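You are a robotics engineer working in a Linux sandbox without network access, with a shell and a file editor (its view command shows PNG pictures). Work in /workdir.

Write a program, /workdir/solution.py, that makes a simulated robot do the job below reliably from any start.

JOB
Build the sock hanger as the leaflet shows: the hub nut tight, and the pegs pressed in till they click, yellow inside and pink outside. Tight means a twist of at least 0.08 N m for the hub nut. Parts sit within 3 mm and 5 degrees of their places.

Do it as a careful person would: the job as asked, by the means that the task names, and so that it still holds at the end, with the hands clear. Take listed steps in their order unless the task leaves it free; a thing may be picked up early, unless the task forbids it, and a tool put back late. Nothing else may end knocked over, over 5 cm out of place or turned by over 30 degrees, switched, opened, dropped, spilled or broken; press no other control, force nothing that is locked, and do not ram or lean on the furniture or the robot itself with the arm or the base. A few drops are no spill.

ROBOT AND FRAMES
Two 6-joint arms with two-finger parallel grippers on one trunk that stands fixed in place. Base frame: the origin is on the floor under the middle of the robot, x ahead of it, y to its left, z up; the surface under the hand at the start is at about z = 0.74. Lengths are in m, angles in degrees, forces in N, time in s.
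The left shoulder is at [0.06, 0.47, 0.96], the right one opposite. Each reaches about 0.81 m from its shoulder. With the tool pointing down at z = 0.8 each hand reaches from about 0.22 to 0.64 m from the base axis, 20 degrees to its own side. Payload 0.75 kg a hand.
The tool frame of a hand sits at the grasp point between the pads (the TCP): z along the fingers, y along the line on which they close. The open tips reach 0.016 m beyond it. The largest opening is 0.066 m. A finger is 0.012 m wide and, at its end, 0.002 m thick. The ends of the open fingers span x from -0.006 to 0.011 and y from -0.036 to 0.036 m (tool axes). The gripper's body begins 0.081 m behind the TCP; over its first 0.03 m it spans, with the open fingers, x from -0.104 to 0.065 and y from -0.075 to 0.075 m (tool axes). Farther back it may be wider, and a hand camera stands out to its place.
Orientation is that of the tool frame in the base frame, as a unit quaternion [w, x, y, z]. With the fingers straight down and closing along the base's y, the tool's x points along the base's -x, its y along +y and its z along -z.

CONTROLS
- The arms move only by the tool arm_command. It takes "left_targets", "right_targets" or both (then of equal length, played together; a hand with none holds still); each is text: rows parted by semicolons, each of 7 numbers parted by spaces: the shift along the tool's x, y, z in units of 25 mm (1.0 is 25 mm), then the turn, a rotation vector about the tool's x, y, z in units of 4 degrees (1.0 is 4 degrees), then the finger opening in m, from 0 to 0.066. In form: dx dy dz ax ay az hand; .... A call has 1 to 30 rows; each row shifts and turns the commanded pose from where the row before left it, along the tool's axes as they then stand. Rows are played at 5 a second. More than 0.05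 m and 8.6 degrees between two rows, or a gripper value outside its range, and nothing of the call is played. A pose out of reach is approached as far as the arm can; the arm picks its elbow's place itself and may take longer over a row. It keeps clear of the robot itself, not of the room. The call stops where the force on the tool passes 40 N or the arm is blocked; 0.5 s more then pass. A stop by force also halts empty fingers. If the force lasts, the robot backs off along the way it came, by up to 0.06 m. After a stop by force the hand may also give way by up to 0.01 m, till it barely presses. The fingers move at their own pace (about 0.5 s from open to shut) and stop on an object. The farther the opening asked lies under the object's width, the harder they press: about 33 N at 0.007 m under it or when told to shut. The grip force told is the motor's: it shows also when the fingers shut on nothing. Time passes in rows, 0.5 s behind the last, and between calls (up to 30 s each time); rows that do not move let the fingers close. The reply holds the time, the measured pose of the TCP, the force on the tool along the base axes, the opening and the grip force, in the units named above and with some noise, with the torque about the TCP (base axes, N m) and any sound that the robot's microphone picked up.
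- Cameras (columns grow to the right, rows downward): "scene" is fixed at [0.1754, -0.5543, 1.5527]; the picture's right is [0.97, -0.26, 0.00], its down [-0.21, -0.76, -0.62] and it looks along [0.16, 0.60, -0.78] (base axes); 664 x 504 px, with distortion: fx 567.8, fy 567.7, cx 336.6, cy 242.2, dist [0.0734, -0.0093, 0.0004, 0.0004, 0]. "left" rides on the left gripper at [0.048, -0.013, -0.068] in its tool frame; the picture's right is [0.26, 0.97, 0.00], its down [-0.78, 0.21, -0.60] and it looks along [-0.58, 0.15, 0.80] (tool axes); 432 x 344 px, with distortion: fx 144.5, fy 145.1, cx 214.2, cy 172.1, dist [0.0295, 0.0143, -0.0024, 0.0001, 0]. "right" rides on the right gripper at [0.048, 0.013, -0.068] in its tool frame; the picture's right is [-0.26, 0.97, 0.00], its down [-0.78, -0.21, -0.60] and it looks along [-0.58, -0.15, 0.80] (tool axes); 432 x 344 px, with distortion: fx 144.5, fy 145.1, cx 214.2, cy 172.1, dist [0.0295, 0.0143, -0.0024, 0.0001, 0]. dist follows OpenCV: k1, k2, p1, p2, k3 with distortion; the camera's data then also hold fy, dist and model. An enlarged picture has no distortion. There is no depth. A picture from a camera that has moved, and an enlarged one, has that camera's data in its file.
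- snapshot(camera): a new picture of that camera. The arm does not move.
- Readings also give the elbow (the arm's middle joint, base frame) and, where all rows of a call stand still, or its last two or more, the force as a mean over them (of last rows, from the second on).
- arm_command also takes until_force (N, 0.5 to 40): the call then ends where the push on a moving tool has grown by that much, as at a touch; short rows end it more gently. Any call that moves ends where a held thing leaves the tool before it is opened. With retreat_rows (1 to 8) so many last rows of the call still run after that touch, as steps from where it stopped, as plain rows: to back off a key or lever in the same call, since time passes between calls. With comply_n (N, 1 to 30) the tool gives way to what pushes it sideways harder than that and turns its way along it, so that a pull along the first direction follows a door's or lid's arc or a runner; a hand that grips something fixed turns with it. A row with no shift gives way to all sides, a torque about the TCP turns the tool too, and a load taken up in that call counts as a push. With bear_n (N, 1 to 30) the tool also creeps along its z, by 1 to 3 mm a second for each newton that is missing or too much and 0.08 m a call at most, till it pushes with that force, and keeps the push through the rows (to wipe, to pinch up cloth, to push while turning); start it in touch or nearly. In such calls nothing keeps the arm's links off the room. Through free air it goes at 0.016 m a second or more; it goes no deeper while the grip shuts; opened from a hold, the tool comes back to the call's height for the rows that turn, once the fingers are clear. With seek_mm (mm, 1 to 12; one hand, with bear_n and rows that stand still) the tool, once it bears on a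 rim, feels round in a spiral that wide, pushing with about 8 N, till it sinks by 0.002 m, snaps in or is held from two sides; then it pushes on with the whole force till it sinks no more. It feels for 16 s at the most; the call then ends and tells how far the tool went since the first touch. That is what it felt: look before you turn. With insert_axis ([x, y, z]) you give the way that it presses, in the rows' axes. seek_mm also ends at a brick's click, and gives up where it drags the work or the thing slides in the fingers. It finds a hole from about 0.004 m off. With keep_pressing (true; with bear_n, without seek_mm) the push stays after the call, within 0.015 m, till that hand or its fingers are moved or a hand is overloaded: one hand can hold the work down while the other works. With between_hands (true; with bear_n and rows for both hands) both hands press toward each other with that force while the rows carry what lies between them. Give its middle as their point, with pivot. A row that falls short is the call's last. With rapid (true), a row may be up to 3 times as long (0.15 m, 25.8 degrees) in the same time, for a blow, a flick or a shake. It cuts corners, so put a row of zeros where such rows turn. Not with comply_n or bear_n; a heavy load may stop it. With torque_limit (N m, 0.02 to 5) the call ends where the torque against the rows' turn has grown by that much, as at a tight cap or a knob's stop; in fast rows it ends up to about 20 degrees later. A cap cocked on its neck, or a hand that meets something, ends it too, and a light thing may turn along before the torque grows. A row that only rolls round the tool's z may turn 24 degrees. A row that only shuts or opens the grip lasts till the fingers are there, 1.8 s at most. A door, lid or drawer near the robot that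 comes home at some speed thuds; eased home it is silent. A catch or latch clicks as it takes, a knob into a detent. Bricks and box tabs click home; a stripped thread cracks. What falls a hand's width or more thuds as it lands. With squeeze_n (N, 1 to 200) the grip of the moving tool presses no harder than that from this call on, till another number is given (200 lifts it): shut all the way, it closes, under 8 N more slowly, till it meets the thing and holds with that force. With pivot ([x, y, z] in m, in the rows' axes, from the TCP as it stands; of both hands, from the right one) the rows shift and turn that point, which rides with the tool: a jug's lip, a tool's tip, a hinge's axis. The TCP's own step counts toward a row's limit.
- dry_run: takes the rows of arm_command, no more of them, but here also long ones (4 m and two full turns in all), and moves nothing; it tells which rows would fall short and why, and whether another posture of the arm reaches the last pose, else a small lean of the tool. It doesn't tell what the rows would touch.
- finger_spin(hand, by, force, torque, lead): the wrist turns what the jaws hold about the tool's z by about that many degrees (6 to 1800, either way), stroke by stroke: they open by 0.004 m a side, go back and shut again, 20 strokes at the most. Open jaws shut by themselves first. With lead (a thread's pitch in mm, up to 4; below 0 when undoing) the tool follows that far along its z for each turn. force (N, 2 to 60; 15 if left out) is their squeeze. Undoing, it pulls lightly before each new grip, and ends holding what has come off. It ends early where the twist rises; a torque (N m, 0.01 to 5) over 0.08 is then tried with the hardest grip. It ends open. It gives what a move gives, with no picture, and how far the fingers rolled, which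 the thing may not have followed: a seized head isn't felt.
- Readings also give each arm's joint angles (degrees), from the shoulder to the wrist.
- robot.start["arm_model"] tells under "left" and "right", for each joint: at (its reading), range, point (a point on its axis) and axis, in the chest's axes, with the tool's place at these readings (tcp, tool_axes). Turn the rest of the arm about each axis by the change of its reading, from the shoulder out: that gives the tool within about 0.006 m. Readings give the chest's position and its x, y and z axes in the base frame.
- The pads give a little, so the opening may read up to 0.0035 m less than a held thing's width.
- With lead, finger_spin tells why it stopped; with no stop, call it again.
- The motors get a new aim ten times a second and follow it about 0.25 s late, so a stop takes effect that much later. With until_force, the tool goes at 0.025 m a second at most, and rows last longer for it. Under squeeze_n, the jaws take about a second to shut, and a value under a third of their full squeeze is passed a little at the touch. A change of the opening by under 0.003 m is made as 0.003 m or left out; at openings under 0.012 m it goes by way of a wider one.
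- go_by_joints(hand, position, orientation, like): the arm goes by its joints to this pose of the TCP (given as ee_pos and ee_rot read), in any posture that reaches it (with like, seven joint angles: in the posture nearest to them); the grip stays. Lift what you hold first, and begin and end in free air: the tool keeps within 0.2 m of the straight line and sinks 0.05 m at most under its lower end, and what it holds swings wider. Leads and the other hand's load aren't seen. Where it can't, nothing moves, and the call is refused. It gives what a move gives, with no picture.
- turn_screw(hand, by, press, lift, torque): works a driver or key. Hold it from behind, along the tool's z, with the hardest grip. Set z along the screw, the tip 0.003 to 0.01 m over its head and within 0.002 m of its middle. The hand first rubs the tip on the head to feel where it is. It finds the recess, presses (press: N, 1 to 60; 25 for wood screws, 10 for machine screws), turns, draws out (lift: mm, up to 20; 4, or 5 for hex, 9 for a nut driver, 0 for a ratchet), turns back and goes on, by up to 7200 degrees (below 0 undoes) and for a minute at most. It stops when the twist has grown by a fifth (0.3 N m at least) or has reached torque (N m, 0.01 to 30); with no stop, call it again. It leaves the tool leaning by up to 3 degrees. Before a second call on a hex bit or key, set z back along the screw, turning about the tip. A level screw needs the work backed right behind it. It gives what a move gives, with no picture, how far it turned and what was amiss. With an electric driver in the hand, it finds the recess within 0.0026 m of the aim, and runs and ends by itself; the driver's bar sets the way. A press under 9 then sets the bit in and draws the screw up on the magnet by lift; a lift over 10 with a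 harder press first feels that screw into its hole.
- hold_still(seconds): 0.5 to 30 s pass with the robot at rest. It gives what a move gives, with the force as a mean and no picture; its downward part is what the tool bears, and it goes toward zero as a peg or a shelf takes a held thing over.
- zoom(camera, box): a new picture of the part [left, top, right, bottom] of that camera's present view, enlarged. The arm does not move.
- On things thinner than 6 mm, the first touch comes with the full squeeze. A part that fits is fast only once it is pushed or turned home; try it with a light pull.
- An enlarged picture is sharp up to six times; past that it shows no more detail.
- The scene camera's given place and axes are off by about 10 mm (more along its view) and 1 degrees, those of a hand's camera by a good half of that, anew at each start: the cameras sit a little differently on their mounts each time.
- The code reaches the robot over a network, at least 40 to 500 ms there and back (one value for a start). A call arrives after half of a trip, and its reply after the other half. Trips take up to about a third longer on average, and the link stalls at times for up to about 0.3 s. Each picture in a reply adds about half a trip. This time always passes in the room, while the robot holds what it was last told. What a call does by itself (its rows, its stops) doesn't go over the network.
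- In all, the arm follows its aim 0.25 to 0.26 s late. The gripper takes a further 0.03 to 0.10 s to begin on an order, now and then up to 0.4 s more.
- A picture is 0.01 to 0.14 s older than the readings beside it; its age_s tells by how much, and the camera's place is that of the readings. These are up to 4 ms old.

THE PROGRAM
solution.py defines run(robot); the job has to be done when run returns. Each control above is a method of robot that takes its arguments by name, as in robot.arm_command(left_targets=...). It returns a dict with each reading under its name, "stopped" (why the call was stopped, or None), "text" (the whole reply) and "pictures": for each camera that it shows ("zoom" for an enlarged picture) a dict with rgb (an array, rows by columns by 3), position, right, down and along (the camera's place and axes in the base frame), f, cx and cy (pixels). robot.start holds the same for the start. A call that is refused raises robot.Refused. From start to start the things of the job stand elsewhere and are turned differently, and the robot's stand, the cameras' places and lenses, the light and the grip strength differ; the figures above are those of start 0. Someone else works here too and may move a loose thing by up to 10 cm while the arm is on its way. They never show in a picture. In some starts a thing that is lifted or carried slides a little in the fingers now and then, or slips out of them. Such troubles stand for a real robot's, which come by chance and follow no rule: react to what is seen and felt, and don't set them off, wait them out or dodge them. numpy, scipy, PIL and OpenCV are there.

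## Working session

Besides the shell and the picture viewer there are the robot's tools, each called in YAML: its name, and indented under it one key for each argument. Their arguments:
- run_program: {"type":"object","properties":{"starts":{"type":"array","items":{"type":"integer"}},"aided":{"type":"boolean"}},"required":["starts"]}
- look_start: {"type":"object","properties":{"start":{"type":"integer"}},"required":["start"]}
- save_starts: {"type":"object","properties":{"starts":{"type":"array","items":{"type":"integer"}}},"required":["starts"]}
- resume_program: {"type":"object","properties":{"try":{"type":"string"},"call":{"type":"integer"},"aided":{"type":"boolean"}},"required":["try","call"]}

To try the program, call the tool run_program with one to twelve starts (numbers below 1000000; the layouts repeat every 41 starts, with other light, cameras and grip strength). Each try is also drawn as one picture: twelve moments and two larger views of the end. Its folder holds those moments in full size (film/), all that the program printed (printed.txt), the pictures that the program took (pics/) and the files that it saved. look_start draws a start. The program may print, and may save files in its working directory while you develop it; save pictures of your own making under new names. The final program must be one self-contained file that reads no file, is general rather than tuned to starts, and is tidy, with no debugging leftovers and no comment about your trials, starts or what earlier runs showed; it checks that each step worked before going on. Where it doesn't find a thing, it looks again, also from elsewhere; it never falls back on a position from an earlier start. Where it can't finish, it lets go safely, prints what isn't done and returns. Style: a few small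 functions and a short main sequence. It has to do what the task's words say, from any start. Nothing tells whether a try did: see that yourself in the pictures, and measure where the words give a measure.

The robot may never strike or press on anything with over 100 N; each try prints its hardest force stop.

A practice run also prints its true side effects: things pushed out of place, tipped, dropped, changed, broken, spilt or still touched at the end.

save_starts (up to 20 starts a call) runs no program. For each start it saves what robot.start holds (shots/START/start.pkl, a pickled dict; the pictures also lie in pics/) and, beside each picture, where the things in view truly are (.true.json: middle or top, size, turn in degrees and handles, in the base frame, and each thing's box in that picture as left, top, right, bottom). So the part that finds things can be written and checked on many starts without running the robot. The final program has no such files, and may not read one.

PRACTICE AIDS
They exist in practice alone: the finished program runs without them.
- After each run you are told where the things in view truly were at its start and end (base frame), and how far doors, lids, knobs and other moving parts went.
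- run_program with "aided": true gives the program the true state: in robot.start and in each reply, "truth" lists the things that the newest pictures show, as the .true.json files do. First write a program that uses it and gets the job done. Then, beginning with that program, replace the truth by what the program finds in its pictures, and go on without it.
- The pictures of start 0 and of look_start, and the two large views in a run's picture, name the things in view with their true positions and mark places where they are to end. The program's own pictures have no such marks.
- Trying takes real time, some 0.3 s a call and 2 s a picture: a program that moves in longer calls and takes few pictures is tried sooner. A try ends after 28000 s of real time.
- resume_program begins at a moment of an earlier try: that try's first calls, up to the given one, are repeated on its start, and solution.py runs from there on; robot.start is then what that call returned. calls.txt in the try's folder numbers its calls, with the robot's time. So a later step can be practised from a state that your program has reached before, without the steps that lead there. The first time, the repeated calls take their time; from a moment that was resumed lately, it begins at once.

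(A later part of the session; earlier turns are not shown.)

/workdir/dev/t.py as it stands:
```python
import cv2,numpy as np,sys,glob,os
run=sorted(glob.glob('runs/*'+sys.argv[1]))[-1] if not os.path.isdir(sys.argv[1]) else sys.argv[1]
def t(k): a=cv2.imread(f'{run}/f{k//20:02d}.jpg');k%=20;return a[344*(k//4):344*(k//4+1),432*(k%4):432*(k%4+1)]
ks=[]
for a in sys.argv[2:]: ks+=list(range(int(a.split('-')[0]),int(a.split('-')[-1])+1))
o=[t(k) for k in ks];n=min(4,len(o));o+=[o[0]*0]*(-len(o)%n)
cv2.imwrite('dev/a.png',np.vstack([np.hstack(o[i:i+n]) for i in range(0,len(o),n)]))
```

```bash
cd /workdir && python dev/t.py runs/029_start16 2-7 9 16-17 88-94 && cp dev/a.png dev/b.png && python dev/t.py runs/029_start1 2-5 12 20-22 40-41 44-48 51-56
```

```text
(no output)
```

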